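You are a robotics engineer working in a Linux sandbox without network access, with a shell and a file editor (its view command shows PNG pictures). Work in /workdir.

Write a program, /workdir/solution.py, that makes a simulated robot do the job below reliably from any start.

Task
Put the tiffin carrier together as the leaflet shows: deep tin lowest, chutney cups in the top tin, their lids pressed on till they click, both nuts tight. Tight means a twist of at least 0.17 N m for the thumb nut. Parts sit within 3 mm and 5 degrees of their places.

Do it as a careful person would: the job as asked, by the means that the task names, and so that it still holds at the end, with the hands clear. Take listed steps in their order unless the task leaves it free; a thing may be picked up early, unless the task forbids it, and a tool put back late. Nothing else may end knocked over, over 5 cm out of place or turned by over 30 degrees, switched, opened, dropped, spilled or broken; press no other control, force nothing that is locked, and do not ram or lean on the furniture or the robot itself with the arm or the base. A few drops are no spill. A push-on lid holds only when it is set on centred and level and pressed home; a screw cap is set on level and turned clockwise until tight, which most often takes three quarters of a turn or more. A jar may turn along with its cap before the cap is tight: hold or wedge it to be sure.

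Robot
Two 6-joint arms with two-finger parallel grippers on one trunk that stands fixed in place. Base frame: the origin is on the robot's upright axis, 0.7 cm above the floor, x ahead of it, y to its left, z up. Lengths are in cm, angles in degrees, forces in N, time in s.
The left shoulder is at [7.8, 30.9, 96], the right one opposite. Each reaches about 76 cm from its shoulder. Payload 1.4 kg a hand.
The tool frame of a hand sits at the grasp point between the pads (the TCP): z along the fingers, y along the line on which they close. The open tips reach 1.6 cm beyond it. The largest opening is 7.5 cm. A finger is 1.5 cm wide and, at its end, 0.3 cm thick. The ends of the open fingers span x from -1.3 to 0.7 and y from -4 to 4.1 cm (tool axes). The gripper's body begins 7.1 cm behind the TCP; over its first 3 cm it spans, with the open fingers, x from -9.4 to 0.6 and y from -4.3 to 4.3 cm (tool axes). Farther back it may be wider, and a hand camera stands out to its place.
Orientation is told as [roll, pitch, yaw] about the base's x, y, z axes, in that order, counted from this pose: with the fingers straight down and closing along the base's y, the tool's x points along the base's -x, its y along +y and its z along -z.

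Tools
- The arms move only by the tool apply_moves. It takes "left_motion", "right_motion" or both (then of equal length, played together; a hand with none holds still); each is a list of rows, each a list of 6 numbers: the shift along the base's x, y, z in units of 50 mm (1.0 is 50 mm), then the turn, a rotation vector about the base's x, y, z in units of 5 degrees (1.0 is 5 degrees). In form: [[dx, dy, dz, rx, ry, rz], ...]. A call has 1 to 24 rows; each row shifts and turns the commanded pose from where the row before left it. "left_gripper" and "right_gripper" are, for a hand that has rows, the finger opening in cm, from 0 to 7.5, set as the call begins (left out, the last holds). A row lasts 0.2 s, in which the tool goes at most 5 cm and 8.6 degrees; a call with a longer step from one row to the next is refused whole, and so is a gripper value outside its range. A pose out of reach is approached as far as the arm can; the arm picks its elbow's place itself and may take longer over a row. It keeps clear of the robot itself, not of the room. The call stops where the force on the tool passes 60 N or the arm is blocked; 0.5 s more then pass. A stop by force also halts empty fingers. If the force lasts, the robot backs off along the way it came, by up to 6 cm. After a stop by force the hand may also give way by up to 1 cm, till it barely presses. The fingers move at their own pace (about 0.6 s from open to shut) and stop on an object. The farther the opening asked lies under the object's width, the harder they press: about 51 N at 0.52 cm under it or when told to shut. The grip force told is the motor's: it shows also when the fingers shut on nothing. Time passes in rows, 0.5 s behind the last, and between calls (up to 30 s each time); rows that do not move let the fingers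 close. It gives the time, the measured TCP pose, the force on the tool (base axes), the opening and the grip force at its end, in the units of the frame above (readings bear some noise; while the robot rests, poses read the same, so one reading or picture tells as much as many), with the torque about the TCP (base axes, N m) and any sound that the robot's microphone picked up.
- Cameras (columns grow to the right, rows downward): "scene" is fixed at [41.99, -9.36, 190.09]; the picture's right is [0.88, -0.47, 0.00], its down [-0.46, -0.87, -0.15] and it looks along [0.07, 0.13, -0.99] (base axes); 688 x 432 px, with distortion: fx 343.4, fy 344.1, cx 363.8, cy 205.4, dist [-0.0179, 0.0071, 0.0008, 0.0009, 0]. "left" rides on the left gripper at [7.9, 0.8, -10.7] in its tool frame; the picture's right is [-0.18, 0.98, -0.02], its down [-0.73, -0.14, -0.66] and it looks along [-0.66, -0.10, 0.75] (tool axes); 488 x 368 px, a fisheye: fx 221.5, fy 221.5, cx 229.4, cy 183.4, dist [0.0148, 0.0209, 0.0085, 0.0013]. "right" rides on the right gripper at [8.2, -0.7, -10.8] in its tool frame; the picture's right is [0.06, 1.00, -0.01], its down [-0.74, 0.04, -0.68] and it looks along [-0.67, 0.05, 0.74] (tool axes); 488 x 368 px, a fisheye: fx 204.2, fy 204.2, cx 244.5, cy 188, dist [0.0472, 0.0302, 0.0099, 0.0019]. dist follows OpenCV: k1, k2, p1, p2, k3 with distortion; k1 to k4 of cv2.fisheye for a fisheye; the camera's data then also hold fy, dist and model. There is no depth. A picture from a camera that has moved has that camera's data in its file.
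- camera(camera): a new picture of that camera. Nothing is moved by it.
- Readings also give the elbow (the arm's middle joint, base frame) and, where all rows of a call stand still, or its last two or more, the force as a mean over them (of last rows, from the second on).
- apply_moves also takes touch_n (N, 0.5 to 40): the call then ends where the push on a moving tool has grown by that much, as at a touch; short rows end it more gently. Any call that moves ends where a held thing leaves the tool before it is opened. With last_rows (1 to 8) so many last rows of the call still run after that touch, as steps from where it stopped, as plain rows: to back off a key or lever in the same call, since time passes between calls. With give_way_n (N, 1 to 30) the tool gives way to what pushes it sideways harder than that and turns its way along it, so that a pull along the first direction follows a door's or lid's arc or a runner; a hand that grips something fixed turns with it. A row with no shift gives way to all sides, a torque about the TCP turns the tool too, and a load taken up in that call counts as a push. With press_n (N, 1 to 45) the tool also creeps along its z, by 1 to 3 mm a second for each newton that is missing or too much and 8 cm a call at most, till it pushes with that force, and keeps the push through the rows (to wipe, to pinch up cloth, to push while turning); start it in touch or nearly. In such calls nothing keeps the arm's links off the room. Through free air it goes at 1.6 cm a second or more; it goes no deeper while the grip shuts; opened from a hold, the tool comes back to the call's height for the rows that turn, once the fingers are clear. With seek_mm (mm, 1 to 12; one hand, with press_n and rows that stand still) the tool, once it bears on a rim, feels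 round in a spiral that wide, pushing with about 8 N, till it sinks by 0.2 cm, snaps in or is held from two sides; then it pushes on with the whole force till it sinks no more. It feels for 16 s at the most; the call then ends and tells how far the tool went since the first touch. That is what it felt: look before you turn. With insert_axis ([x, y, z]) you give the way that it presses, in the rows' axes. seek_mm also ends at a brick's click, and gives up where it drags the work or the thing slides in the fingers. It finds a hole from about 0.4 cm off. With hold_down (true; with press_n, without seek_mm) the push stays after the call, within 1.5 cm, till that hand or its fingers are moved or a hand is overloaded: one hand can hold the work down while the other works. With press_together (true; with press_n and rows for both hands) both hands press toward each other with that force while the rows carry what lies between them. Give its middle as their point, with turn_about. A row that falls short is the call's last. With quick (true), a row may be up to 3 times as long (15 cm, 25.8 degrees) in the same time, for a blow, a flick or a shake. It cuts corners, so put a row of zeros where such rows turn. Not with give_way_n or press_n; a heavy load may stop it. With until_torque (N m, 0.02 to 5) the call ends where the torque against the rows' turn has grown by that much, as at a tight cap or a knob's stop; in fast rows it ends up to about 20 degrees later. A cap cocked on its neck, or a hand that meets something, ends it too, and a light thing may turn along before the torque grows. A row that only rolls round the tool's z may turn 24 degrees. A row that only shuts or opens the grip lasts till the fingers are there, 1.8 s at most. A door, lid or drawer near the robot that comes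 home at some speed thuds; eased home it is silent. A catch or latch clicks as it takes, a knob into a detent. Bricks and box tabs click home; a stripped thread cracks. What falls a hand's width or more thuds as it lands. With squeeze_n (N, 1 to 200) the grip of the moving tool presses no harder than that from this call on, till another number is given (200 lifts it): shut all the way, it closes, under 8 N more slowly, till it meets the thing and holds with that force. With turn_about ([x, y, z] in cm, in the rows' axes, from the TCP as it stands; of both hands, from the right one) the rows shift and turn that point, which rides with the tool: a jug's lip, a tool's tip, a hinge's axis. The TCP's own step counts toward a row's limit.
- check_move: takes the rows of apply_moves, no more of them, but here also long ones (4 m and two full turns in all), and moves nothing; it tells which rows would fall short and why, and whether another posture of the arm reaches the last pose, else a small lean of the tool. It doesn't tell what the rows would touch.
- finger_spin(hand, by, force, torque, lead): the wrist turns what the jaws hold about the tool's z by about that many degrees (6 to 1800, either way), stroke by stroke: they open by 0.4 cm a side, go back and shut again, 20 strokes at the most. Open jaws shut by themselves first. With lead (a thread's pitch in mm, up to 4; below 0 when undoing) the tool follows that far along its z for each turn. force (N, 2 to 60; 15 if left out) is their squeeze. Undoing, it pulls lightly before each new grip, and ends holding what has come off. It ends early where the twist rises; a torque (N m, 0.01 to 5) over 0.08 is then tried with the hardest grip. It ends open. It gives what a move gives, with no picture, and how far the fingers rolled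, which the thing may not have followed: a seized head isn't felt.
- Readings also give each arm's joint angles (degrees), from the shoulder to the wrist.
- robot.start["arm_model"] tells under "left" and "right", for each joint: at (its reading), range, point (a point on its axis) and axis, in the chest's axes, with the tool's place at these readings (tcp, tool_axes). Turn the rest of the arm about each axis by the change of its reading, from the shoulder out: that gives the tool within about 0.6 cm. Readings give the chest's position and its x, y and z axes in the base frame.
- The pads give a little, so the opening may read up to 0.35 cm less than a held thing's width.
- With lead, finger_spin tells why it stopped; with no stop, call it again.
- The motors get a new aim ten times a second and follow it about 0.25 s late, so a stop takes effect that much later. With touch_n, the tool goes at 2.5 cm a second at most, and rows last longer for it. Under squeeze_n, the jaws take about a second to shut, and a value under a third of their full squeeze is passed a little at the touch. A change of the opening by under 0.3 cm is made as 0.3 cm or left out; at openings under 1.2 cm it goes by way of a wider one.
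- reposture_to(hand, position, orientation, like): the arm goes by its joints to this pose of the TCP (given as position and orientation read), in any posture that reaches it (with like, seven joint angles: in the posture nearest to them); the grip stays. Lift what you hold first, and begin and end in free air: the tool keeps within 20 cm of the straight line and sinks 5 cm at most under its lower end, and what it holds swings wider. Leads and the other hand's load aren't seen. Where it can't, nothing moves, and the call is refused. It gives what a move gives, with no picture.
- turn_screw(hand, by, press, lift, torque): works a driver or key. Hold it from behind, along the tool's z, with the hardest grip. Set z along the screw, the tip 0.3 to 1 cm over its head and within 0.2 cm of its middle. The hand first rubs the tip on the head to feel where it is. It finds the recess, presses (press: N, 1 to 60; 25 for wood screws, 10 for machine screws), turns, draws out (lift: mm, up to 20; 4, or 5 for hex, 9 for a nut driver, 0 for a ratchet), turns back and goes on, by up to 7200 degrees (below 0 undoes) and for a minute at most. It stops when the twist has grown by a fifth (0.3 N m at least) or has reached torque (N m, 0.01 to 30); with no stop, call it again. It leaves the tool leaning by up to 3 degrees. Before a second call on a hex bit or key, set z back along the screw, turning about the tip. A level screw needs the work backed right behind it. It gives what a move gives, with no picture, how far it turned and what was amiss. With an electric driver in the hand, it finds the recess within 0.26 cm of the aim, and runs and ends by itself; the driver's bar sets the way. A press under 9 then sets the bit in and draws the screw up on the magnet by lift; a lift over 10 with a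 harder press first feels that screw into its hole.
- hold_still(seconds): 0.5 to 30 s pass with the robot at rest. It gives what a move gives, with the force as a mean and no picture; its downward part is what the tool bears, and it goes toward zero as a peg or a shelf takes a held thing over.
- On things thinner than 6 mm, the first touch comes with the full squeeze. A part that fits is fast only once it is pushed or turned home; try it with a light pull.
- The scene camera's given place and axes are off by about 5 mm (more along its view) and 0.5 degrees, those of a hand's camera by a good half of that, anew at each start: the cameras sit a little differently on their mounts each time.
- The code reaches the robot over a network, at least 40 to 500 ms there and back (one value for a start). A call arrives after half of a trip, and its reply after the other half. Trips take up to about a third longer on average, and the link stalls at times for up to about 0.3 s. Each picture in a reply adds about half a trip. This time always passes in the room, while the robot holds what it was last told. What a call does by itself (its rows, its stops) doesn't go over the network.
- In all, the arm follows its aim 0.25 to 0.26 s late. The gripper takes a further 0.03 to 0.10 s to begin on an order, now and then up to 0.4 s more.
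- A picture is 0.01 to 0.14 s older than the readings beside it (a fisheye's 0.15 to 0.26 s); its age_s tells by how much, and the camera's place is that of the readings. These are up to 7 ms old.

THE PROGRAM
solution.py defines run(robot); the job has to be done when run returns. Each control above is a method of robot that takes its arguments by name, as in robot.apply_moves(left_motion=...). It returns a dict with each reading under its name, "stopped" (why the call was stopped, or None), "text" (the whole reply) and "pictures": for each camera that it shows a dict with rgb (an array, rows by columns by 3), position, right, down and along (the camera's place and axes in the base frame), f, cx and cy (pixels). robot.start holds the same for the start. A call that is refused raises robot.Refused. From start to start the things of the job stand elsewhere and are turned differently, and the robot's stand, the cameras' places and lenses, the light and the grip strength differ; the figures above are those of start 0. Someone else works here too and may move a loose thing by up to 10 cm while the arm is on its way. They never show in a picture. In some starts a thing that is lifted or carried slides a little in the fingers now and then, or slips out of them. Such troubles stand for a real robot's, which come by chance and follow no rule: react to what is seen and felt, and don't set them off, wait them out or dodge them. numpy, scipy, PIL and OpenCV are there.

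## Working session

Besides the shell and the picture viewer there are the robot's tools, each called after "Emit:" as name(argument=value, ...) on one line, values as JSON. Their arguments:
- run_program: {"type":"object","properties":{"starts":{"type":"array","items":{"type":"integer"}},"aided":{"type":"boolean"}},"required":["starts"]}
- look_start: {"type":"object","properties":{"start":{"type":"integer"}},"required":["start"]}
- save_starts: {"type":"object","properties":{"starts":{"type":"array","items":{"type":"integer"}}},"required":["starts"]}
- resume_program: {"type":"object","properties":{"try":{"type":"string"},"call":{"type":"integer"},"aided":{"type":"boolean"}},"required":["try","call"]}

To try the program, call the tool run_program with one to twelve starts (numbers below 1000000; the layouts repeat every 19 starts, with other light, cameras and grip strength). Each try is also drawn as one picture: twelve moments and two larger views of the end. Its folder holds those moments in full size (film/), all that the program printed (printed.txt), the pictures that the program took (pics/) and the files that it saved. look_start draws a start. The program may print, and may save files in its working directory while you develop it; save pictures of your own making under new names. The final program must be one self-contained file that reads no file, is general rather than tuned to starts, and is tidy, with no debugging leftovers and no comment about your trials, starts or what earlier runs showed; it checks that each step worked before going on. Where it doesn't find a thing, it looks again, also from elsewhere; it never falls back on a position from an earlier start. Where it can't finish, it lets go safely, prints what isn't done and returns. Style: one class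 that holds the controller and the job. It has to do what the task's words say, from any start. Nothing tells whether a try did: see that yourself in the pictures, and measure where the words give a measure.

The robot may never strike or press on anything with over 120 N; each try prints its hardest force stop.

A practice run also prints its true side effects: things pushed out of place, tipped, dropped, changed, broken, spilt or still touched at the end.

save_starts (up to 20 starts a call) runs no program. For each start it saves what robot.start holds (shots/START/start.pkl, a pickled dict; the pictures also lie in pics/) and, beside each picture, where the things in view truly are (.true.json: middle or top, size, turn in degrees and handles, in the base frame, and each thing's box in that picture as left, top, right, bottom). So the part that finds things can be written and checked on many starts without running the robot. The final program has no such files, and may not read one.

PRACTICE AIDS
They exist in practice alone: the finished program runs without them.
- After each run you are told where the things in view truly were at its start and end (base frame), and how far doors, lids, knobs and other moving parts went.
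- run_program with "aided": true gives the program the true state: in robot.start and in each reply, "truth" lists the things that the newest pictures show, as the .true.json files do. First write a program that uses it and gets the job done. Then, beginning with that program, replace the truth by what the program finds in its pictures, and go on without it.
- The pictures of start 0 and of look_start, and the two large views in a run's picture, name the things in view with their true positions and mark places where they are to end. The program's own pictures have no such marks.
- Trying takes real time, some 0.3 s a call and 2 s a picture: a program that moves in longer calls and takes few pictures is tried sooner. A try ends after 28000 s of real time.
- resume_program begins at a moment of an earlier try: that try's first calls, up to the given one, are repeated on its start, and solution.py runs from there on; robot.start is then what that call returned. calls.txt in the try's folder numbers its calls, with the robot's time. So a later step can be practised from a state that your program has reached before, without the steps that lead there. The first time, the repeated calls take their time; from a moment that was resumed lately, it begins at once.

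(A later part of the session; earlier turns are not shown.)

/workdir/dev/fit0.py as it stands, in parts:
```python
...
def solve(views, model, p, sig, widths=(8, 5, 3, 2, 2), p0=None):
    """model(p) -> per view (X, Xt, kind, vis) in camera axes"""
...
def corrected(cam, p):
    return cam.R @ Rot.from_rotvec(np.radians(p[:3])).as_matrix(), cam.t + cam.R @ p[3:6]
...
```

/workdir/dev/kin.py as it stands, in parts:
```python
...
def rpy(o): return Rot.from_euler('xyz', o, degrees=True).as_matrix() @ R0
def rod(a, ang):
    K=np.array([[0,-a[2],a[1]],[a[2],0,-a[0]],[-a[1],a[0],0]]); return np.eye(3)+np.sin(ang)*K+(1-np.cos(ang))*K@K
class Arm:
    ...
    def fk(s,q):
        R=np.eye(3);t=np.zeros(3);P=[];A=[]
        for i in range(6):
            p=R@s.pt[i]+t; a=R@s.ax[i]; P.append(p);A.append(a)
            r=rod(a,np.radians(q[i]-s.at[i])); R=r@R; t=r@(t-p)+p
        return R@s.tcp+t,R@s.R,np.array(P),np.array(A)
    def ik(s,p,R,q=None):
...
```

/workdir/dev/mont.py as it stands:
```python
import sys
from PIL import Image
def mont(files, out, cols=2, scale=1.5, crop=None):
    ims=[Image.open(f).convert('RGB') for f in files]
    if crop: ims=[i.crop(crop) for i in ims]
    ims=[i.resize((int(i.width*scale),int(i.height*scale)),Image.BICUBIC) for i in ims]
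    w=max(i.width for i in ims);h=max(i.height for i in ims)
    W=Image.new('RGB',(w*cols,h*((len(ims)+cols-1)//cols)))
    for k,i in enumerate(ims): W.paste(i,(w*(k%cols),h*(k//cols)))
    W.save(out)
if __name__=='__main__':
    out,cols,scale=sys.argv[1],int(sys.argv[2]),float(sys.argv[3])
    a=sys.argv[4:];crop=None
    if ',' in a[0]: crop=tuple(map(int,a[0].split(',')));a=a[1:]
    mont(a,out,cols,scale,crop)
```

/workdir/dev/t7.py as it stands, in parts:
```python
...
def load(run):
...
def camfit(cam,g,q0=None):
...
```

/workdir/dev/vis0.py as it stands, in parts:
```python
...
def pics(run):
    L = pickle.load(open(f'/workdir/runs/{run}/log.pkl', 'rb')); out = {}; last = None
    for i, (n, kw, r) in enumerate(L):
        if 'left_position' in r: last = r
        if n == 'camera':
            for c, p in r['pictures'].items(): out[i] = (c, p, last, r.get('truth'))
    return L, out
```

View /workdir/v/m0.png

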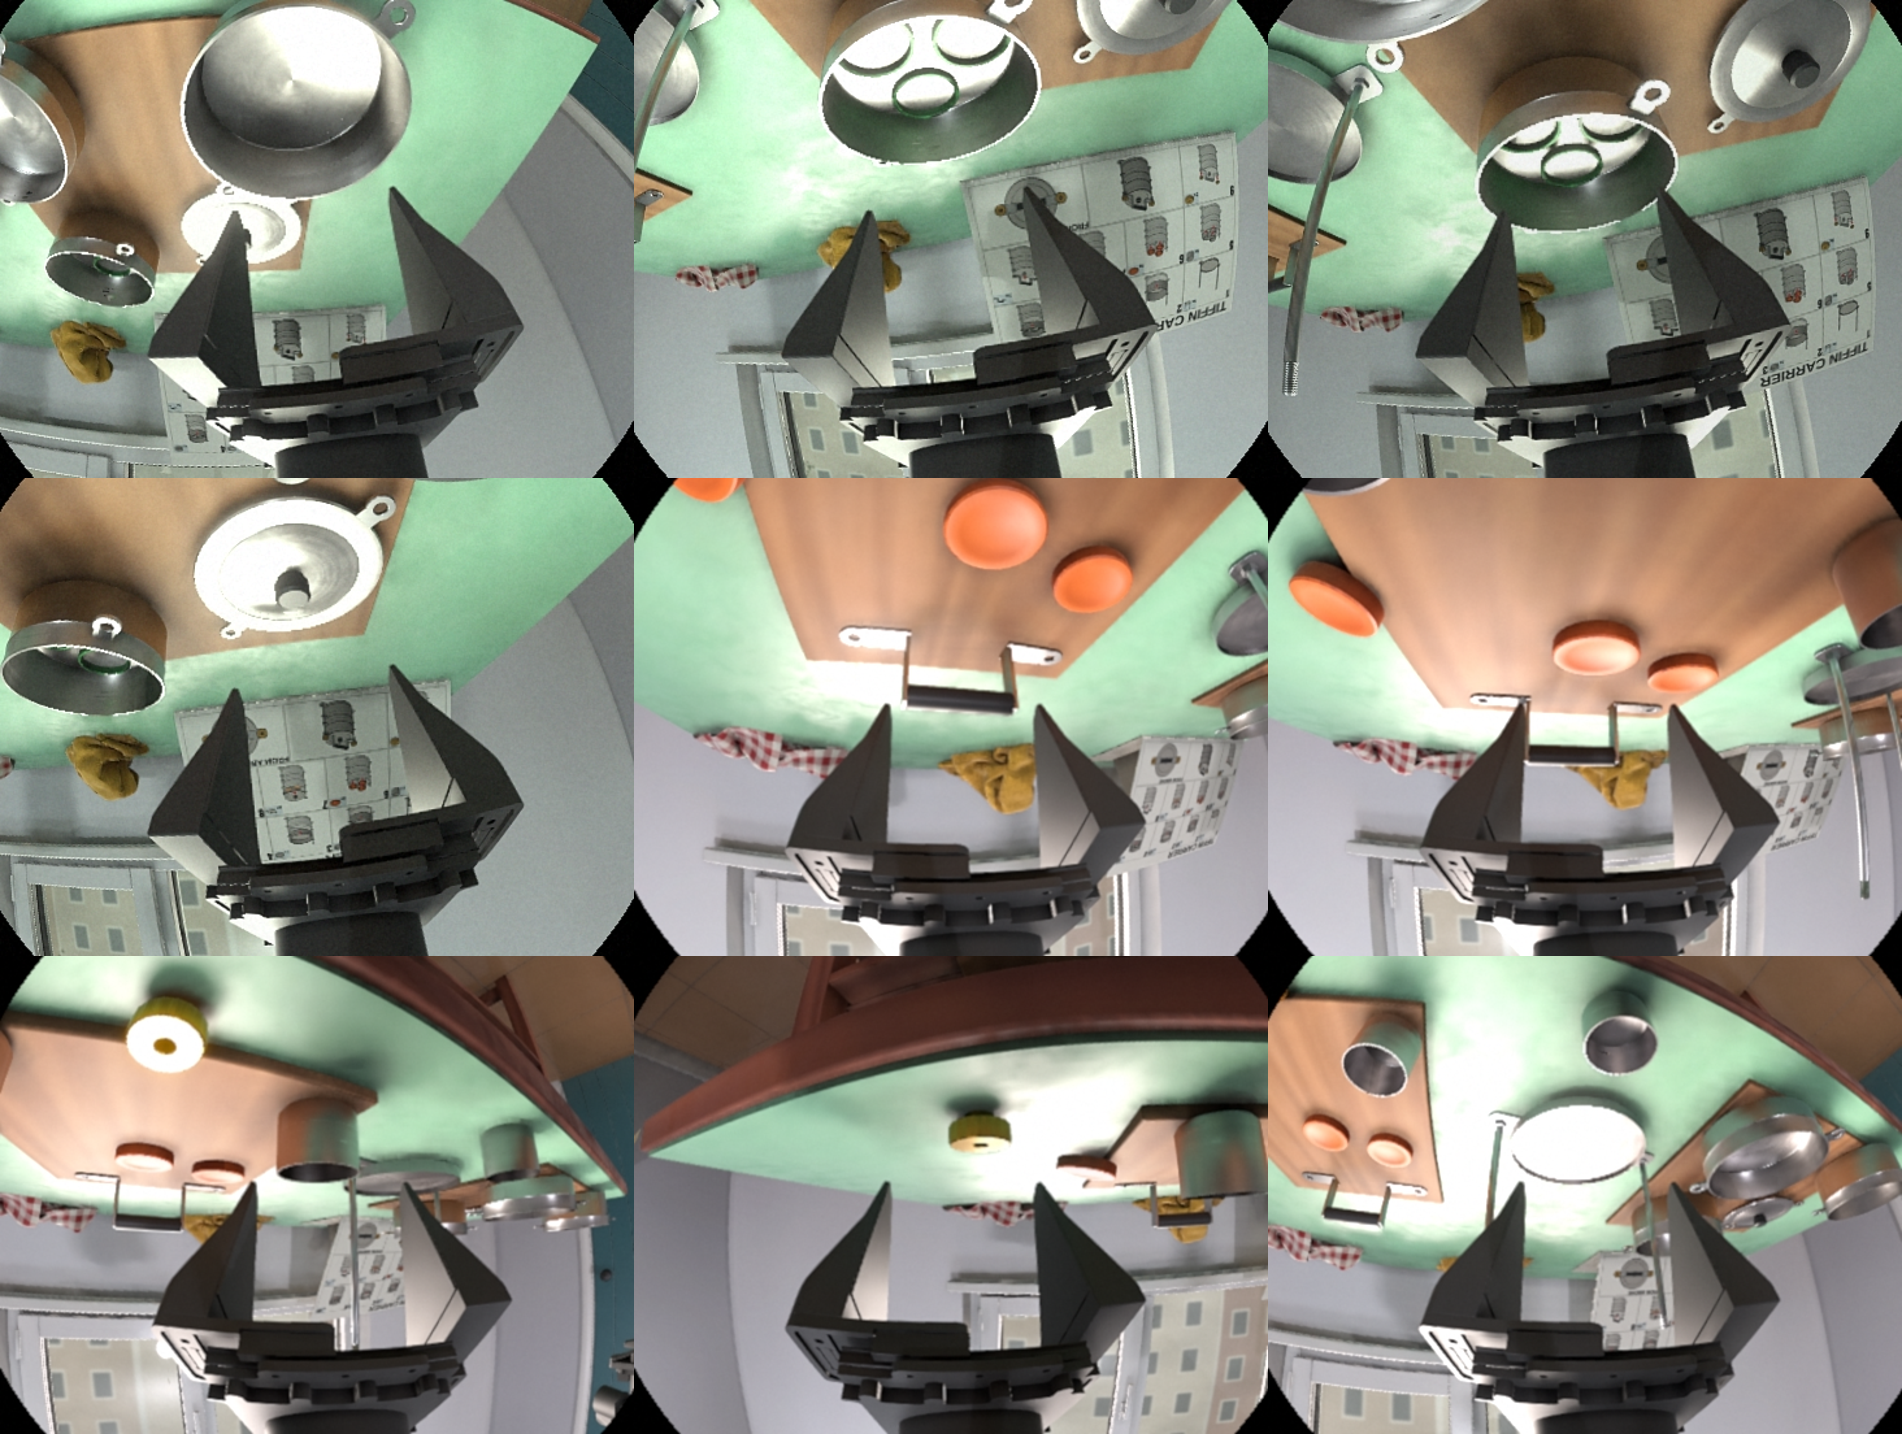

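```bash
cd /workdir/dev; cat kin.py | head -50; cat > t8.py <<'E'
from t7 import *
V=[c for r in ('004_start2','005_start0','005_start7','005_start10') for c in load(r)]
Q=pickle.load(open('q.pkl','rb'))
D=[]
for cam,q in zip(V,Q):
    camfit(cam,g,q)
    h=cam.hand; Rt=rpy(cam.last[h+'_orientation']); pt=np.array(cam.last[h+'_position'])
    R,t=corrected(cam,cam.q)
    dR=R@cam.R.T; ptrue=t+dR@(pt-cam.t)
    # jacobian from q(cam) to (dp,dr)
    A=np.zeros((6,6)); r=pt-cam.t; K=np.array([[0,-r[2],r[1]],[r[2],0,-r[0]],[-r[1],r[0],0]])
    A[:3,3:]=cam.R; A[:3,:3]=-K@cam.R*np.pi/180; A[3:,:3]=cam.R
    L,_=pics(cam.run) if not D or D[-1]['run']!=cam.run else (L,0)
    prev=[x[2] for x in L[:cam.i] if h+'_joint angles' in x[2]]
    D.append(dict(run=cam.run,h=h,i=cam.i,e=np.r_[ptrue-pt,np.degrees(Rot.from_matrix(dR).as_rotvec())],C=A@cam.C@A.T,q=np.array(cam.last[h+'_joint angles'])[[0,1,3,4,5,6]],qp=np.array(prev[-2][h+'_joint angles'])[[0,1,3,4,5,6]],good=cam.good,frac=cam.frac,model=L[0][2]['arm_model'][h],chest=np.array(L[0][2]['chest position']),pt=pt,Rt=Rt,f=cam.last[h+'_ft_force']))
pickle.dump(D,open('err.pkl','wb'))
E
python3 t8.py; cat > t9.py <<'E'
from kin import *
import pickle
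np.set_printoptions(precision=2,suppress=True,linewidth=200)
D=pickle.load(open('err.pkl','rb'))
for d in D:
    a=Arm(d['model'],d['chest']); x,R,P,A=a.fk(d['q'])
    J=np.r_[np.cross(A,x-P).T*np.pi/180,A.T]; d['J']=J; d['dq']=np.linalg.solve(J,d['e']); d['fkerr']=np.r_[x-d['pt'],np.degrees(Rot.from_matrix(R@d['Rt'].T).as_rotvec())]
for d in D:
    if d['run'] in('005_start0','005_start7') : print(d['run'][-2:],d['h'][0],d['q'].round(),d['e'],d['dq'],np.sign(d['q']-d['qp']).astype(int),int(d['good']))
print(np.std([d['fkerr'] for d in D],0))
E
python3 t9.py
```

```text
import numpy as np, pickle
from scipy.spatial.transform import Rotation as Rot
R0 = np.diag([-1.0, 1.0, -1.0])
def rpy(o): return Rot.from_euler('xyz', o, degrees=True).as_matrix() @ R0
def rod(a, ang):
    K=np.array([[0,-a[2],a[1]],[a[2],0,-a[0]],[-a[1],a[0],0]]); return np.eye(3)+np.sin(ang)*K+(1-np.cos(ang))*K@K
class Arm:
    def __init__(s, m, chest):
        idx=[0,1,3,4,5,6]
        s.at=np.array(m['at'])[idx]; s.rng=np.array(m['range'])[idx]
        s.pt=np.array(m['point'])[idx]+chest; s.ax=np.array(m['axis'])[idx]; s.ax/=np.linalg.norm(s.ax,axis=1)[:,None]
        s.tcp=np.array(m['tcp'])+chest; s.R=np.array(m['tool_axes']).T
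        u,_,v=np.linalg.svd(s.R); s.R=u@v
    def fk(s,q):
        R=np.eye(3);t=np.zeros(3);P=[];A=[]
        for i in range(6):
            p=R@s.pt[i]+t; a=R@s.ax[i]; P.append(p);A.append(a)
            r=rod(a,np.radians(q[i]-s.at[i])); R=r@R; t=r@(t-p)+p
        return R@s.tcp+t,R@s.R,np.array(P),np.array(A)
    def ik(s,p,R,q=None):
        q=np.array(s.at if q is None else q,float)
        for _ in range(60):
            x,Rx,P,A=s.fk(q)
            e=np.r_[p-x,20*Rot.from_matrix(R@Rx.T).as_rotvec()]
            if np.linalg.norm(e)<1e-3: return q,True
            J=np.r_[np.cross(A,x-P).T,20*A.T]
            d=np.degrees(np.linalg.solve(J.T@J+1e-2*np.eye(6),J.T@e))
            q=np.clip(q+d*min(1,20/np.abs(d).max()),s.rng[:,0],s.rng[:,1])
        return q,False
if __name__=='__main__':
    st=pickle.load(open('../shots/0/start.pkl','rb'))
    a=Arm(st['arm_model']['right'],np.array(st['chest position']))
    for tilt in (0,5,10,15,20,30,45,60):
      for yaw in (0,60,90,110):
        out=[]
        for z in (75,80,85,89,92,96):
            best=None;q=None;lo=None
            for r in np.arange(20,85,.5):
                R=Rot.from_euler('y',-tilt,degrees=True).as_matrix()@rpy([0,0,yaw])
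                q2,ok=a.ik(np.array([6+r,-30,z]),R,q)
                if ok: best=r;q=q2; lo=lo or r
                elif best: break
            out.append((z,best,int(q[2]),int(q[3])))
        print('tilt',tilt,'yaw',yaw,out)
t0 l [ 15.  22.  78.  70.  98. -12.] [-0.1  -0.14  0.18  0.26 -2.24 -0.91] [ 0.63 -2.39  3.03 -2.8   0.77 -0.43] [ 1  1 -1 -1  1 -1] 834
t0 l [  9.  24.  82.  59. 108.  27.] [-0.24 -0.22  0.24  0.5  -1.87 -1.08] [ 0.69 -2.43  3.21 -2.75  0.66 -0.62] [-1  1  1 -1  1  1] 648
t0 l [-9. 21. 82. 80. 81.  8.] [-0.03  0.18 -0.07  1.09 -2.4  -1.46] [ 0.25 -2.2   2.52 -2.69  0.79 -1.18] [-1 -1  1  1 -1 -1] 822
t0 l [41. 40. 59. 54. 97. -9.] [-0.19 -0.44  0.27  0.02 -2.17 -0.78] [ 0.99 -1.7   2.85 -2.83  1.37 -0.46] [ 1  1 -1 -1  1 -1] 578
t0 l [30. 34. 69. 76. 80. 46.] [-0.03 -0.23 -0.18 -0.26 -2.22 -1.57] [ 0.74 -1.47  2.3  -2.74  0.9  -0.84] [-1 -1  1  1 -1  1] 558
t0 l [ -4.  36.  61.  82.  82. -18.] [-0.06  0.12 -0.01  0.91 -2.32 -1.14] [ 0.23 -2.93  4.38 -3.7   0.73 -0.93] [-1  1 -1  1  1 -1] 905
t0 l [26.  7. 97. 56. 89. 12.] [-0.09 -0.26  0.24  0.18 -2.39 -0.98] [ 1.06 -1.76  1.72 -2.01  1.17 -0.34] [ 1 -1  1 -1  1  1] 1053
t0 l [-3. 21. 89. 61. 85. 40.] [-0.19  0.02 -0.01  0.99 -2.14 -1.37] [ 0.37 -2.21  2.94 -2.82  0.71 -1.13] [-1  1 -1  1 -1  1] 625
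t0 l [-1. 29. 73. 84. 96. 17.] [-0.01  0.09  0.02  0.58 -2.04 -1.08] [ 0.25 -2.2   2.75 -2.69  0.61 -0.79] [ 1  1 -1  1  1 -1] 534
t0 l [22. 15. 89. 58. 92. -8.] [-0.04 -0.15  0.22  0.34 -2.34 -0.74] [ 0.79 -1.95  2.3  -2.41  1.14 -0.3 ] [ 1 -1  1 -1 -1 -1] 955
t0 l [  9.  19.  88.  47. 104.  40.] [-0.43 -0.19  0.32  0.64 -2.06 -1.05] [ 0.67 -2.77  3.62 -2.98  0.7  -0.77] [-1  1 -1 -1  1  1] 579
t0 l [  2.  40.  49.  80.  78. -12.] [-0.12 -0.03  0.14  0.96 -2.27 -0.98] [ 0.47 -3.47  5.49 -4.1   0.93 -0.74] [-1  1 -1  1 -1 -1] 1010
t0 l [21. 37. 56. 74. 84. 27.] [-0.19 -0.18  0.14  0.5  -2.42 -1.36] [ 0.82 -2.71  4.07 -3.35  1.18 -0.84] [ 1 -1  1 -1  1  1] 950
t0 l [-10.   9. 102.  42.  84.  -2.] [-0.22  0.16  0.4   1.47 -1.78 -0.67] [ 0.16 -2.15  2.05 -1.8   0.79 -0.98] [-1 -1  1 -1  1 -1] 800
t0 l [ 38.  17.  91.  45.  84. -14.] [-0.14 -0.3   0.21 -0.13 -2.62 -0.63] [ 1.09 -1.75  2.35 -2.7   1.56 -0.26] [ 1  1 -1  1 -1 -1] 733
t0 l [ 48.  25.  78.  63.  96. -53.] [-0.12 -0.62  0.3  -0.7  -2.02 -0.96] [ 1.11 -1.14  1.38 -2.13  1.05 -0.1 ] [ 1  1 -1  1  1 -1] 460
t0 r [ 8. 29. 69. 70. 91. 23.] [-0.15 -0.09 -0.07 -0.9   0.97  2.51] [ 0.24  0.95 -1.37  1.48  0.24 -2.38] [ 1  1 -1 -1  1  1] 848
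t0 r [ -4.  29.  77.  61.  93. -46.] [ 0.02  0.21 -0.04 -0.63  0.94  2.67] [ 0.52  0.43 -0.52  0.85  0.18 -2.25] [-1  1  1 -1  1 -1] 513
t0 r [-2. 31. 73. 82. 78. -9.] [ 0.19 -0.05 -0.07 -0.12 -0.39  2.63] [ 0.37  0.57 -0.83  0.34  0.33 -2.3 ] [ 1  1 -1  1 -1  1] 887
t0 r [35. 33. 66. 55. 99. 22.] [-0.07 -0.32 -0.36 -2.34  0.42  2.31] [ 0.15  0.93 -0.99  1.32  0.53 -2.72] [ 1  1 -1 -1  1  1] 793
t0 r [ 8. 37. 59. 80. 93. 53.] [-0.2  -0.01 -0.01 -0.55  1.2   2.52] [ 0.25  1.33 -2.16  1.96  0.19 -2.3 ] [-1  1 -1  1 -1  1] 550
t0 r [ 25.  21.  81.  54.  83. -45.] [ 0.14 -0.3  -0.23 -1.62 -0.2   2.1 ] [-0.02  0.47 -0.24  0.57  0.6  -2.57] [ 1 -1  1 -1 -1 -1] 483
t0 r [ 32.  14.  92.  50. 103.  48.] [-0.1  -0.36 -0.37 -2.09  0.77  2.17] [-0.03  0.81 -0.6   0.97  0.36 -2.63] [ 1 -1  1 -1  1  1] 946
t0 r [  4.   9.  97.  54.  92. -38.] [ 0.12  0.09 -0.02 -1.3   0.49  2.23] [ 0.6   0.51 -0.48  0.5   0.62 -1.97] [-1 -1  1  1 -1 -1] 637
t0 r [ 35.  27.  74.  67.  96. -29.] [ 0.11 -0.28 -0.12 -1.54  0.36  2.56] [ 0.05  0.5  -0.32  0.7   0.54 -2.69] [ 1  1 -1  1  1  1] 590
t0 r [ 12.  22.  80.  61.  70. -61.] [ 0.06 -0.21 -0.03 -1.13 -0.43  2.1 ] [ 0.03  0.3  -0.5   0.87  0.53 -2.49] [-1 -1  1 -1 -1 -1] 501
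t0 r [  4.  10. 100.  60.  84.  28.] [-0.19  0.02 -0.2  -0.82  0.56  2.74] [ 0.53  0.62 -0.42  0.64  0.38 -2.33] [-1 -1  1 -1  1  1] 834
t0 r [41. 20. 83. 48. 94.  6.] [ 0.1  -0.44 -0.35 -2.38 -0.18  2.15] [-0.02  0.72 -0.56  1.08  0.57 -2.83] [ 1  1 -1 -1  1 -1] 667
t0 r [ 41.  30.  76.  56.  92. -24.] [ 0.24 -0.39 -0.3  -1.95 -0.26  2.4 ] [-0.05  0.69 -0.38  0.7   0.74 -2.86] [-1  1 -1  1 -1 -1] 569
t0 r [ 20.  46.  38.  82.  94. -15.] [ 0.04 -0.15 -0.05 -1.43  0.81  2.51] [ 0.21  1.79 -3.07  2.34  0.47 -2.5 ] [-1  1 -1  1  1  1] 630
t0 r [  6.  32.  68.  57. 107.  48.] [-0.25  0.07 -0.23 -1.05  1.95  2.54] [ 0.2   1.13 -1.66  1.82 -0.18 -2.59] [-1 -1  1 -1  1  1] 264
t0 r [  0.   3. 110.  40.  89. -30.] [-0.03  0.03 -0.16 -1.31  0.79  2.33] [ 0.44  0.52 -0.34  0.66  0.32 -2.28] [-1 -1  1 -1 -1 -1] 867
t0 r [  8.  -8.  96.  74.  80. -30.] [-0.08 -0.15 -0.08 -1.17  0.01  2.21] [ 0.37  0.11 -0.01  0.47  0.56 -2.14] [1 0 0 0 0 0] 825
t0 r [  8.  -8.  96.  74.  80. -30.] [-0.09 -0.14 -0.08 -1.17  0.01  2.2 ] [ 0.38  0.07  0.04  0.45  0.57 -2.12] [0 0 0 0 0 0] 843
t0 r [  8.  -8.  96.  74.  80. -30.] [-0.1  -0.15 -0.08 -1.17 -0.    2.21] [ 0.38  0.04  0.06  0.45  0.57 -2.12] [0 0 0 0 0 0] 827
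t0 r [  8.  -8.  96.  74.  80. -30.] [-0.09 -0.14 -0.09 -1.17  0.01  2.19] [ 0.4   0.07  0.04  0.44  0.58 -2.09] [0 0 0 0 0 0] 835
t0 r [  8.  -8.  96.  74.  80. -30.] [-0.09 -0.14 -0.09 -1.17  0.    2.2 ] [ 0.39  0.07  0.06  0.42  0.58 -2.1 ] [0 0 0 0 0 0] 828
t0 r [  8.  -8.  96.  74.  80. -30.] [-0.1  -0.14 -0.1  -1.17 -0.02  2.21] [ 0.39  0.03  0.11  0.4   0.57 -2.11] [0 0 0 0 0 0] 839
t7 l [  1.  17.  91.  52.  68. -31.] [ 0.07  0.1   0.17  0.93 -2.72 -0.6 ] [ 0.24 -2.15  2.74 -3.01  0.79 -0.73] [ 1  1 -1 -1 -1 -1] 1120
t7 l [25. 37. 53. 67. 87. 22.] [ 0.02 -0.26  0.1   0.39 -2.07 -0.98] [ 0.69 -1.8   2.98 -2.87  1.02 -0.73] [ 1  1 -1  1  1  1] 1123
t7 l [-13.  19.  88.  50.  79.   4.] [-0.12  0.19  0.24  1.3  -1.92 -0.82] [ 0.   -2.    2.46 -2.42  0.45 -1.1 ] [-1 -1  1 -1 -1 -1] 771
t7 l [ 5. 32. 73. 83. 89. -0.] [ 0.16  0.04 -0.28  0.23 -2.44 -1.13] [ 0.28 -2.07  3.12 -3.45  0.55 -0.78] [ 1  1 -1  1  1 -1] 858
t7 l [ 4. 29. 76. 81. 92. -1.] [ 0.18 -0.05 -0.28  0.18 -2.19 -1.36] [ 0.41 -1.76  2.69 -3.14  0.44 -0.91] [-1 -1  1 -1  1 -1] 819
t7 l [39. 41. 55. 77. 94. 64.] [-0.14 -0.33 -0.23 -0.18 -1.48 -1.19] [ 0.74 -1.33  2.73 -2.7   0.74 -0.55] [ 1  1 -1 -1  1  1] 867
t7 l [-14.  32.  76.  77.  75.  53.] [-0.2   0.26 -0.18  0.6  -2.15 -1.2 ] [-0.3  -1.91  2.99 -2.91  0.15 -1.55] [-1 -1  1 -1 -1 -1] 646
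t7 l [ 23.  21.  82.  57.  67. -62.] [ 0.01 -0.27  0.11 -0.03 -3.12 -0.48] [ 0.8  -2.44  3.74 -4.14  1.22 -0.13] [ 1 -1  1 -1 -1 -1] 728
t7 l [ 44.  30.  70.  63. 118.  36.] [-0.11 -0.39  0.03  0.12 -1.4  -0.74] [ 0.87 -0.75  1.42 -1.71  1.05 -0.22] [ 1  1 -1  1  1  1] 1064
t7 l [ 4. 40. 58. 68. 96. 50.] [-0.07 -0.08  0.13  0.64 -1.59 -1.04] [ 0.36 -2.13  3.41 -2.9   0.58 -0.85] [-1  1 -1  1 -1  1] 530
t7 l [  4.  28.  76.  57. 104.  42.] [ 0.07 -0.07  0.31  0.5  -1.58 -0.9 ] [ 0.28 -1.52  1.9  -2.12  0.38 -0.81] [-1 -1  1 -1  1 -1] 516
t7 l [  7.  16.  94.  69.  87. -59.] [ 0.1  -0.05 -0.05  0.26 -2.83 -1.09] [ 0.43 -2.45  3.18 -3.46  0.6  -0.68] [ 1 -1  1  1 -1 -1] 449
t7 l [ 42.  19.  84.  65.  92. -62.] [-0.21 -0.6  -0.   -0.63 -2.32 -0.84] [ 1.35 -1.63  2.62 -3.13  1.17  0.27] [ 1  1 -1 -1  1 -1] 656
t7 l [  5.  40.  53.  74.  70. -55.] [ 0.1  -0.11  0.06  0.59 -2.96 -0.78] [ 0.41 -3.63  6.25 -5.32  0.72 -0.58] [-1  1 -1  1 -1  1] 917
t7 l [13. 23. 83. 67. 88.  1.] [ 0.1  -0.06 -0.04  0.4  -2.21 -1.02] [ 0.51 -1.76  2.43 -2.71  0.83 -0.61] [ 1 -1  1 -1  1  1] 1038
t7 l [ -9.  28.  72.  80.  71. -64.] [ 0.07  0.05 -0.21  0.69 -3.13 -1.12] [ 0.08 -3.08  4.8  -4.56  0.19 -1.1 ] [-1  1 -1  1 -1 -1] 736
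t7 r [ 32.  19.  86.  64.  81. -70.] [ 0.2  -0.59 -0.43 -2.82  1.25  0.87] [-0.19  2.17 -2.19  2.78  1.49 -1.4 ] [ 1  1 -1 -1 -1 -1] 692
t7 r [  2.  19.  87.  54. 106.  35.] [-0.16  0.2  -0.31 -1.17  2.29  1.11] [ 0.72  1.69 -1.87  2.28  0.9  -0.76] [-1 -1  1 -1  1  1] 518
t7 r [-6. 16. 85. 81. 88. 54.] [-0.02  0.12 -0.11 -0.73  1.76  1.4 ] [ 0.75  1.75 -1.95  1.9   0.92 -0.62] [-1 -1 -1  1 -1  1] 680
t7 r [ 43.  27.  78.  78. 104. -40.] [ 0.44 -0.59 -0.01 -2.91  1.15  1.01] [-0.45  2.1  -2.21  2.57  1.41 -1.44] [ 1  1 -1 -1  1 -1] 713
t7 r [ 4. 24. 83. 77. 85. -7.] [ 0.13 -0.01  0.03 -1.31  1.6   1.51] [ 0.72  2.01 -2.56  2.32  1.24 -0.7 ] [-1 -1  1 -1 -1  1] 679
t7 r [  0.  36.  61.  75.  95. -15.] [-0.12  0.24 -0.12 -0.86  2.2   1.16] [ 0.69  2.15 -3.05  3.06  0.77 -0.59] [-1  1 -1 -1  1 -1] 1037
t7 r [-10.  25.  81.  83.  91.  34.] [ 0.02  0.31 -0.   -0.38  1.55  1.43] [ 0.97  1.47 -1.76  1.75  0.69 -0.36] [-1 -1  1  1 -1  1] 575
t7 r [ 13.   5. 104.  47.  80. -28.] [-0.05 -0.27 -0.39 -1.91  1.98  0.52] [ 0.25  1.94 -1.85  2.4   1.21 -0.83] [ 1 -1  1 -1 -1 -1] 720
t7 r [ 36.  26.  73.  69.  94. -45.] [ 0.23 -0.58 -0.32 -2.8   1.33  1.  ] [-0.26  2.17 -2.42  2.86  1.18 -1.55] [ 1  1 -1  1  1 -1] 649
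t7 r [ -6.   5. 100.  58.  85. -57.] [-0.09  0.24 -0.38 -0.71  2.47  1.02] [ 0.83  1.84 -1.55  2.13  0.87 -0.49] [-1 -1  1 -1 -1 -1] 588
t7 r [ 47.  44.  48.  64.  98. -10.] [ 0.38 -0.7  -0.73 -3.46  0.66  0.74] [-0.29  2.98 -3.92  3.66  1.31 -1.73] [ 1  1 -1  1  1  1] 632
t7 r [ 3. 31. 70. 78. 74. 36.] [ 0.01  0.12 -0.19 -1.28  1.57  1.18] [ 0.71  2.14 -3.01  2.63  1.2  -0.5 ] [-1 -1  1  1 -1  1] 1002
t7 r [13. 10. 98. 62. 94. 58.] [-0.06 -0.25 -0.38 -1.92  1.61  0.9 ] [ 0.37  1.74 -1.46  1.69  1.4  -0.74] [ 1 -1  1 -1  1  1] 847
t7 r [ 10.  36.  63.  62.  92. -36.] [-0.16  0.01 -0.32 -1.59  1.96  1.02] [ 0.46  1.93 -2.6   2.85  0.97 -0.92] [-1  1 -1  1 -1 -1] 637
t7 r [ 11.  22.  78.  78.  66. -69.] [-0.03 -0.23 -0.22 -1.73  1.57  1.04] [ 0.33  1.96 -2.35  2.61  1.37 -0.82] [ 1 -1  1  1 -1 -1] 661
t7 r [  2.  47.  40.  79.  65. -46.] [-0.17  0.21 -0.38 -1.29  1.87  0.99] [ 0.68  3.2  -5.3   4.3   1.12 -0.66] [-1  1 -1  1 -1  1] 670
t7 r [  9.  -7.  95.  75.  80. -29.] [-0.1  -0.16 -0.28 -1.62  1.9   0.7 ] [ 0.53  1.61 -1.07  1.69  1.19 -0.56] [0 0 0 0 0 0] 936
t7 r [  9.  -7.  95.  75.  80. -29.] [-0.11 -0.16 -0.29 -1.62  1.88  0.7 ] [ 0.53  1.56 -1.02  1.66  1.2  -0.55] [0 0 0 0 0 0] 929
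t7 r [  9.  -7.  95.  75.  80. -29.] [-0.11 -0.17 -0.29 -1.61  1.87  0.7 ] [ 0.51  1.54 -0.99  1.64  1.18 -0.58] [0 0 0 0 0 0] 916
t7 r [  9.  -7.  95.  75.  80. -29.] [-0.11 -0.16 -0.29 -1.63  1.86  0.7 ] [ 0.54  1.54 -0.98  1.63  1.21 -0.54] [0 0 0 0 0 0] 934
t7 r [  9.  -7.  95.  75.  80. -29.] [-0.12 -0.16 -0.3  -1.63  1.86  0.7 ] [ 0.56  1.53 -0.96  1.62  1.22 -0.53] [0 0 0 0 0 0] 914
t7 r [  9.  -7.  95.  75.  80. -29.] [-0.11 -0.16 -0.29 -1.63  1.87  0.7 ] [ 0.55  1.55 -1.    1.65  1.21 -0.54] [0 0 0 0 0 0] 927
[0.02 0.02 0.03 0.04 0.06 0.05]
```

```bash
cd /workdir/dev; cat > t9.py <<'E'
from kin import *
import pickle
from scipy.optimize import minimize
np.set_printoptions(precision=3,suppress=True,linewidth=200)
D=pickle.load(open('err.pkl','rb'))
D=[d for k,d in enumerate(D) if d['good']>150 and not (k and np.allclose(d['q'],D[k-1]['q'],atol=.3))]
def feats(d):
    a=Arm(d['model'],d['chest']); x,R,P,A=a.fk(d['q']); q=np.radians(d['q'])
    J=np.r_[np.cross(A,x-P).T*np.pi/180,A.T]; Z=np.zeros((3,3)); I=np.eye(3); R1=rod(A[0],q[0]); R5=rod(A[5],-q[5])@R
    com=[(P[1]+P[2])/2,(P[2]+P[3])/2,P[3],(P[5]+x)/2]; ms=[1,1,1,1]; first=[1,2,3,5]
    tau=np.array([sum(m*np.cross(c-P[j],[0,0,-1.])@A[j] for c,m,f in zip(com,ms,first) if j<=f) for j in range(6)])/50
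    F={}
    for j in range(6): F['j%d'%j]=J[:,j:j+1]
    for j in range(6): F['e%d'%j]=np.c_[J[:,j]*np.sin(q[j]),J[:,j]*np.cos(q[j])]
    for j in range(1,5): F['g%d'%j]=J[:,j:j+1]*tau[j]
    F['back']=J*np.sign(d['q']-d['qp'])
    F['tr']=np.r_[Z,R];F['tt']=np.r_[R,Z];F['br']=np.r_[Z,I];F['bt']=np.r_[I,Z];F['1r']=np.r_[Z,R1];F['1t']=np.r_[R1,Z];F['5r']=np.r_[Z,R5];F['5t']=np.r_[R5,Z]
    K=np.cross(I,x-P[1]).T*np.pi/180
    F['sh']=np.r_[K,I]
    F['camr']=np.r_[np.cross(R.T,-R@[8,0,-10.7]).T*np.pi/180,R]
    F['rj']=np.r_[np.zeros((3,6)),A.T]
    F['lin']=np.r_[np.kron(I,(x-[45,0,90])/30),np.zeros((3,9))]
    F['rlin']=np.r_[np.zeros((3,9)),np.kron(I,(x-[45,0,90])/30)]
    return F
for d in D: d['F']=feats(d)
keys=list(D[0]['F']); G={}
for d in D: G.setdefault((d['run'],d['h']),[]).append(d)
import scipy.linalg as sl
GG=[]
for k,ds in G.items():
    y=np.concatenate([d['e'] for d in ds]); Ks=[]
    for f in keys: M=np.concatenate([d['F'][f] for d in ds]); Ks.append(M@M.T)
    n=len(ds); Ks+=[np.kron(np.eye(n),np.diag([1,1,1,0,0,0.])),np.kron(np.eye(n),np.diag([0,0,0,1,1,1.])),sl.block_diag(*[d['C'] for d in ds])]
    GG.append((y,np.array(Ks)))
def nll(x):
    v=np.exp(2*x); f=0; g=0
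    for y,Ks in GG:
        K=np.tensordot(v,Ks,1)+1e-6*np.eye(len(y)); Ki=np.linalg.inv(K); a=Ki@y
        f+=.5*y@a+.5*np.linalg.slogdet(K)[1]; g=g+v*np.einsum('kij,ij->k',Ks,Ki-np.outer(a,a))
    return f,g
r=minimize(nll,np.full(len(keys)+3,-1.5),jac=True,method='L-BFGS-B',bounds=[(-7,2)]*(len(keys)+3))
print(r.fun,{k:round(float(np.exp(x)),3) for k,x in zip(keys+['np','nr','C'],r.x) if x>-5})
v=np.exp(2*r.x)
for (k,ds),(y,Ks) in zip(G.items(),GG):
    K=np.tensordot(v,Ks,1); a=np.linalg.solve(K,y)
    print(k,len(ds),(np.tensordot(v[-3:],Ks[-3:],1)@a).reshape(-1,6).std(0))
    print('   ',{f:(v[i]*np.concatenate([d['F'][f] for d in ds]).T@a).round(2).tolist() for i,f in enumerate(keys) if v[i]>.1**2 and f not in('rlin',)})
E
python3 t9.py
```

```text
-1141.5797898608191 {'j3': 2.36, 'j4': 0.564, 'j5': 1.606, 'e0': 0.135, 'e1': 0.207, 'e4': 0.656, 'g1': 0.125, 'g3': 1.544, 'back': 0.054, 'tr': 0.204, 'tt': 0.165, 'bt': 0.632, 'sh': 0.43, 'lin': 0.043, 'rlin': 0.143, 'np': 0.046, 'nr': 0.069, 'C': 0.621}
('004_start2', 'right') 13 [0.048 0.032 0.037 0.046 0.088 0.069]
    {'j3': [-3.57], 'j4': [-0.76], 'j5': [-1.11], 'e0': [-0.21, -0.1], 'e1': [0.07, -0.07], 'e4': [-1.09, 0.66], 'g1': [0.1], 'g3': [0.3], 'tr': [0.02, -0.05, -0.03], 'tt': [0.24, 0.12, -0.37], 'bt': [-1.63, 0.0, 0.09], 'sh': [-0.15, -0.37, -0.68]}
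('004_start2', 'left') 8 [0.072 0.082 0.055 0.058 0.206 0.077]
    {'j3': [-3.37], 'j4': [0.51], 'j5': [0.16], 'e0': [-0.07, -0.03], 'e1': [0.16, -0.18], 'e4': [0.69, -0.04], 'g1': [0.13], 'g3': [0.64], 'tr': [-0.04, -0.16, 0.03], 'tt': [0.4, -0.29, -0.14], 'bt': [-1.45, -0.37, -0.18], 'sh': [0.13, -0.49, 0.35]}
('005_start0', 'left') 16 [0.055 0.036 0.05  0.059 0.118 0.082]
    {'j3': [-1.85], 'j4': [0.21], 'j5': [-1.12], 'e0': [-0.1, 0.02], 'e1': [0.1, -0.22], 'e4': [0.45, 0.6], 'g1': [0.02], 'g3': [1.53], 'tr': [-0.15, 0.05, 0.01], 'tt': [0.02, 0.06, -0.16], 'bt': [-0.78, -0.14, -0.23], 'sh': [0.15, -0.23, -0.25]}
('005_start0', 'right') 17 [0.05  0.044 0.059 0.063 0.121 0.091]
    {'j3': [1.32], 'j4': [-0.05], 'j5': [-2.58], 'e0': [-0.12, -0.05], 'e1': [0.11, -0.08], 'e4': [-0.12, 0.71], 'g1': [0.09], 'g3': [1.74], 'tr': [0.3, 0.05, -0.04], 'tt': [0.01, 0.03, -0.11], 'bt': [0.55, 0.12, -0.55], 'sh': [-0.1, -0.8, 0.07]}
('005_start7', 'left') 16 [0.055 0.031 0.054 0.054 0.075 0.08 ]
    {'j3': [-1.77], 'j4': [0.28], 'j5': [-1.15], 'e0': [0.03, -0.0], 'e1': [0.05, 0.01], 'e4': [-0.16, 0.2], 'g1': [0.08], 'g3': [1.26], 'tr': [-0.46, 0.12, 0.02], 'tt': [-0.08, -0.0, 0.0], 'bt': [-0.74, -0.05, -0.26], 'sh': [0.15, -0.61, -0.0]}
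('005_start7', 'right') 17 [0.045 0.029 0.042 0.064 0.095 0.068]
    {'j3': [2.65], 'j4': [0.45], 'j5': [-0.87], 'e0': [-0.04, 0.02], 'e1': [0.07, 0.23], 'e4': [0.6, 0.58], 'g1': [0.15], 'g3': [2.54], 'tr': [-0.19, -0.14, -0.02], 'tt': [-0.01, 0.07, 0.04], 'bt': [1.07, 0.18, -0.4], 'sh': [-0.15, -0.97, 0.33]}
('005_start10', 'left') 16 [0.023 0.05  0.032 0.043 0.047 0.042]
    {'j3': [-2.04], 'j4': [0.33], 'j5': [-0.05], 'e0': [0.03, -0.08], 'e1': [0.1, -0.08], 'e4': [0.74, 0.22], 'g1': [0.07], 'g3': [0.71], 'tr': [-0.15, -0.1, -0.0], 'tt': [0.06, 0.04, -0.2], 'bt': [-0.94, -0.17, -0.25], 'sh': [-0.06, -0.52, -0.25]}
('005_start10', 'right') 17 [0.056 0.047 0.056 0.073 0.117 0.053]
    {'j3': [-0.88], 'j4': [-0.06], 'j5': [3.0], 'e0': [-0.07, 0.01], 'e1': [0.15, 0.18], 'e4': [0.02, 0.51], 'g1': [0.1], 'g3': [1.66], 'tr': [-0.2, -0.27, 0.05], 'tt': [0.01, 0.01, -0.03], 'bt': [-0.39, -0.28, -0.08], 'sh': [0.05, -0.63, 0.04]}
```

```bash
cd /workdir/dev; cat > t10.py <<'E'
from kin import *
import matplotlib
E
python3 -c "import matplotlib; print(matplotlib.__version__)"; cat > t10.py <<'E'
from kin import *
np.set_printoptions(precision=2,suppress=True,linewidth=200)
L=pickle.load(open('../runs/004_start2/log.pkl','rb'))
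a=Arm(L[0][2]['arm_model']['right'],np.array(L[0][2]['chest position']))
M=[(kw,r) for n,kw,r in L if 'qcmd' in kw and 'right_motion' in kw]
print(M[-1][1]['text'])
q0=None
for kw,r in M[-73::2]:
    q=np.array(r['right_joint angles'])[[0,1,3,4,5,6]]
    qr,_=a.ik(np.array(r['right_position']),rpy(r['right_orientation']),q)
    if q0 is None: q0=kw['qcmd']
    print(kw['qcmd']-q0,qr-q0,np.array(r['right_position'])-kw['cmd'][0],r['right_ft_force'])
for run in ('005_start0','005_start7','005_start10'):
  L=pickle.load(open(f'../runs/{run}/log.pkl','rb'))
  for h in ('left','right'):
    M=[(kw,r) for n,kw,r in L if 'qcmd' in kw and h+'_motion' in kw]
    Q=np.array([kw['qcmd'] for kw,r in M]); Rr=np.array([r[h+'_joint angles'] for kw,r in M])[:,[0,1,3,4,5,6]]
    s=np.sign(np.diff(Q,axis=0)); e=(Rr-Q)[1:]; ok=np.abs(np.diff(Q,axis=0))>3
    print(run,h,*[('j%d'%j,e[ok[:,j]&(s[:,j]>0),j].mean().round(2).item(),e[ok[:,j]&(s[:,j]<0),j].mean().round(2).item(),e[ok[:,j]&(s[:,j]<0),j].std().round(2).item()) for j in range(6)])
E
python3 t10.py
```

```text
time_s: 154.7
left_position: [30.37, 39.96, 96.95]
left_orientation: [0.0, -0.1, 0.1]
left_ft_force: [1.6, -0.1, -0.5]
left_moment: [-0.02, -0.02, 0.0]
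left_width: 7.46
left_grip_force: 0.0
left_joint angles: [-19.2, 7.0, 0.0, 99.5, 73.4, 90.0, -19.1]
left_elbow: [10.9, 31.71, 122.22]
right_position: [44.91, -14.07, 94.02]
right_orientation: [-0.2, -20.3, 19.9]
right_ft_force: [-0.3, -0.7, -0.6]
right_moment: [0.0, -0.01, -0.01]
right_width: 7.5
right_grip_force: 0.0
right_joint angles: [22.4, 23.9, 0.0, 84.4, 51.4, 91.0, 2.3]
right_elbow: [17.68, -25.09, 120.11]
right joints allow a turn about the tool's z of: [120.0, -120.0]
chest position: [-0.01, -0.02, 95.99]
chest axes: [[1.0, 0.0, 0.0], [0.0, 1.0, 0.0], [0.0, 0.0, 1.0]]
[0. 0. 0. 0. 0. 0.] [ 0.27 -0.73  0.4   0.05  0.57  0.43] [-0.19 -0.01  0.3 ] [-2.6, -0.6, -0.8]
[-0.11  0.43 -0.62  0.19 -0.04 -0.1 ] [ 0.15 -0.27 -0.01 -0.01  0.5   0.23] [-0.18 -0.01  0.19] [-0.2, 1.1, 0.0]
[-0.21  0.86 -1.24  0.38 -0.07 -0.2 ] [ 0.05  0.13 -0.37 -0.04  0.46  0.14] [-0.2  -0.01  0.1 ] [-2.8, -1.0, -1.6]
[-0.32  1.29 -1.86  0.57 -0.11 -0.3 ] [ 0.02  0.58 -1.12  0.15  0.46  0.11] [-0.17  0.06  0.15] [-2.8, 0.5, -1.2]
[-0.21  0.86 -1.24  0.38 -0.07 -0.2 ] [ 0.09  0.49 -0.77  0.1   0.47  0.18] [-0.11  0.06  0.04] [3.5, 2.0, 1.5]
[-0.11  0.43 -0.62  0.19 -0.04 -0.1 ] [ 0.1   0.38 -0.5   0.14  0.43  0.1 ] [-0.04  0.02 -0.02] [2.5, 1.4, 1.2]
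[-0.  0. -0.  0. -0. -0.] [ 0.14  0.13 -0.16  0.15  0.44  0.14] [ 0.01 -0.01 -0.02] [1.0, 1.0, 0.2]
[ 0.11 -0.42  0.6  -0.18  0.04  0.1 ] [ 0.22 -0.37  0.74 -0.25  0.44  0.12] [-0.02 -0.04 -0.1 ] [2.1, 1.0, 0.7]
[ 0.22 -0.85  1.21 -0.36  0.07  0.2 ] [ 0.3  -0.81  1.44 -0.41  0.42  0.1 ] [-0.06 -0.08 -0.14] [4.9, 1.0, 0.6]
[ 0.33 -1.27  1.8  -0.53  0.11  0.31] [ 0.28 -1.37  2.14 -0.65  0.46  0.18] [-0.04 -0.17 -0.09] [2.3, 0.7, 0.0]
[ 0.22 -0.85  1.21 -0.36  0.07  0.2 ] [ 0.33 -1.3   1.93 -0.62  0.48  0.22] [-0.18 -0.11 -0.04] [-4.4, -1.3, -2.0]
[ 0.11 -0.42  0.6  -0.18  0.04  0.1 ] [ 0.23 -0.97  1.16 -0.47  0.39  0.21] [-0.1  -0.05  0.12] [-2.3, -0.8, -1.0]
[-0.  0. -0.  0. -0. -0.] [ 0.14 -0.87  1.16 -0.47  0.39  0.22] [-0.28 -0.11  0.05] [-1.7, -1.5, -0.4]
[ 0.26  0.18 -0.26  0.08  0.09  0.24] [ 0.34 -0.55  0.39 -0.32  0.54  0.31] [-0.07 -0.1   0.21] [-4.6, -2.3, -2.3]
[ 0.52  0.36 -0.52  0.17  0.18  0.49] [ 0.48 -0.31  0.04 -0.21  0.49  0.44] [-0.02 -0.14  0.21] [-1.5, 0.0, -0.9]
[ 0.78  0.54 -0.78  0.25  0.27  0.73] [ 0.7  -0.31  0.06 -0.24  0.43  0.55] [-0.09 -0.17  0.2 ] [-1.5, -1.3, -0.2]
[ 0.52  0.36 -0.52  0.17  0.18  0.49] [ 0.45 -0.18 -0.13 -0.07  0.41  0.51] [-0.01 -0.13  0.2 ] [-3.9, -2.4, -1.4]
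[ 0.26  0.18 -0.26  0.08  0.09  0.24] [ 0.47 -0.29  0.04 -0.23  0.42  0.53] [-0.02  0.08  0.2 ] [0.2, 0.3, -0.4]
[-0.  0. -0.  0. -0. -0.] [ 0.24 -0.24  0.24 -0.18  0.42  0.31] [-0.05  0.06  0.06] [1.5, 0.7, 1.0]
[-0.26 -0.17  0.25 -0.08 -0.09 -0.25] [-0.02 -0.42  0.72 -0.28  0.33  0.08] [-0.14  0.03 -0.05] [1.6, 1.3, 1.1]
[-0.52 -0.35  0.5  -0.16 -0.18 -0.49] [-0.17 -0.61  0.89 -0.27  0.27 -0.07] [-0.17  0.1  -0.01] [0.2, 0.6, 0.0]
[-0.79 -0.52  0.74 -0.23 -0.27 -0.74] [-0.5  -0.62  1.   -0.28  0.16 -0.37] [-0.13  0.07 -0.06] [1.1, 1.2, 1.1]
[-0.52 -0.35  0.5  -0.16 -0.18 -0.49] [-0.41 -0.56  0.88 -0.21  0.16 -0.39] [-0.13 -0.06 -0.04] [0.0, 0.0, -0.1]
[-0.26 -0.18  0.25 -0.08 -0.09 -0.25] [-0.24 -0.65  0.9  -0.34  0.19 -0.32] [-0.13 -0.13  0.02] [-1.5, 0.4, -1.6]
[-0.  0. -0.  0. -0. -0.] [-0.02 -0.64  0.76 -0.41  0.2  -0.03] [-0.11 -0.13  0.09] [-0.6, -1.1, -1.6]
[-0.   -0.03 -0.41  0.44 -0.    0.  ] [-0.05 -0.58  0.33 -0.14  0.2  -0.05] [-0.03 -0.12  0.05] [-0.6, -1.0, -0.2]
[-0.   -0.06 -0.82  0.89 -0.   -0.  ] [-0.03 -0.57  0.02  0.35  0.2  -0.03] [-0.1  -0.13 -0.04] [-0.9, -0.9, -1.3]
[-0.   -0.09 -1.24  1.33 -0.   -0.  ] [ 0.04 -0.49 -0.46  0.87  0.22  0.04] [-0.12 -0.08 -0.08] [-0.2, -1.2, 0.3]
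[-0.   -0.06 -0.82  0.88 -0.    0.  ] [ 0.07 -0.55 -0.38  0.75  0.23  0.06] [-0.11 -0.06  0.13] [-0.8, 0.2, -0.2]
[-0.   -0.03 -0.41  0.44 -0.   -0.  ] [ 0.08 -0.55 -0.12  0.48  0.24  0.08] [-0.12 -0.05  0.21] [1.7, -0.2, -0.3]
[-0.  0. -0.  0. -0. -0.] [ 0.1  -0.57  0.13  0.15  0.25  0.09] [-0.1  -0.03  0.32] [0.0, -0.5, 0.8]
[-0.    0.04  0.4  -0.44 -0.   -0.  ] [ 0.08 -0.51  0.34 -0.31  0.25  0.07] [ 0.   -0.01  0.41] [0.1, -0.2, 0.5]
[-0.    0.08  0.8  -0.88 -0.   -0.  ] [ 0.13 -0.56  0.93 -0.86  0.26  0.12] [-0.05  0.01  0.38] [0.0, 0.3, 0.8]
[-0.    0.12  1.19 -1.31 -0.   -0.  ] [ 0.13 -0.58  1.34 -1.25  0.26  0.11] [-0.07  0.    0.41] [-0.8, 0.0, 0.1]
[-0.    0.08  0.8  -0.88 -0.   -0.  ] [ 0.13 -0.58  1.32 -1.23  0.26  0.11] [-0.07  0.    0.22] [0.2, 0.5, 0.2]
[-0.    0.04  0.4  -0.44 -0.   -0.  ] [ 0.09 -0.58  1.06 -0.86  0.28  0.17] [-0.09 -0.04  0.13] [0.2, -0.3, 0.2]
[-0. -0. -0.  0. -0.  0.] [ 0.05 -0.53  0.76 -0.52  0.26  0.14] [-0.09 -0.07  0.02] [-0.3, -0.7, -0.6]
005_start0 left ('j0', -0.09, 0.12, 0.15) ('j1', -0.54, 0.21, 0.33) ('j2', 0.14, 0.92, 0.87) ('j3', -0.77, -0.16, 0.35) ('j4', -0.25, 0.16, 0.13) ('j5', -0.29, 0.32, 0.17)
005_start0 right ('j0', -0.18, -0.09, 0.19) ('j1', -0.22, 0.21, 0.31) ('j2', 0.18, 0.27, 0.99) ('j3', -0.42, -0.26, 0.35) ('j4', -0.16, 0.11, 0.33) ('j5', -0.28, 0.04, 0.38)
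005_start7 left ('j0', -0.1, -0.02, 0.19) ('j1', -0.7, 0.11, 0.36) ('j2', 0.22, 0.93, 0.63) ('j3', -0.63, -0.31, 0.31) ('j4', -0.29, 0.14, 0.21) ('j5', -0.3, 0.06, 0.16)
005_start7 right ('j0', -0.06, 0.07, 0.26) ('j1', -0.72, -0.07, 0.2) ('j2', 0.12, 0.66, 1.11) ('j3', 0.07, 0.23, 0.34) ('j4', -0.29, 0.22, 0.15) ('j5', -0.34, 0.27, 0.28)
005_start10 left ('j0', 0.03, 0.23, 0.2) ('j1', -0.4, 0.01, 0.23) ('j2', 0.57, 0.72, 0.45) ('j3', -0.54, -0.18, 0.24) ('j4', -0.2, 0.25, 0.14) ('j5', -0.22, 0.25, 0.18)
005_start10 right ('j0', -0.32, 0.06, 0.2) ('j1', -0.14, 0.52, 0.33) ('j2', -0.61, 0.02, 0.57) ('j3', -0.14, -0.01, 0.45) ('j4', -0.37, 0.01, 0.23) ('j5', -0.54, -0.14, 0.32)Traceback (most recent call last):
  File "<string>", line 1, in <module>
    import matplotlib; print(matplotlib.__version__)
    ^^^^^^^^^^^^^^^^^
ModuleNotFoundError: No module named 'matplotlib'
```

```bash
cd /workdir; ls runs/005_start0/pics | grep png | tail -7 | tr '\n' ' '; P=runs/004_start2/pics; python3 dev/mont.py v/m0.png 3 1.3 $P/004_right.png $P/007_right.png $P/010_right.png $P/011_left.png $P/013_right.png $P/018_right.png; ls runs/004_start2/film
```

```text
083_right.png 091_right.png 093_right.png 096_right.png 098_right.png 100_right.png 103_right.png 00_0s.png
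01_6s.png
02_20s.png
03_32s.png
04_49s.png
05_60s.png
06_78s.png
07_90s.png
08_108s.png
09_120s.png
10_142s.png
11_155s.png
```

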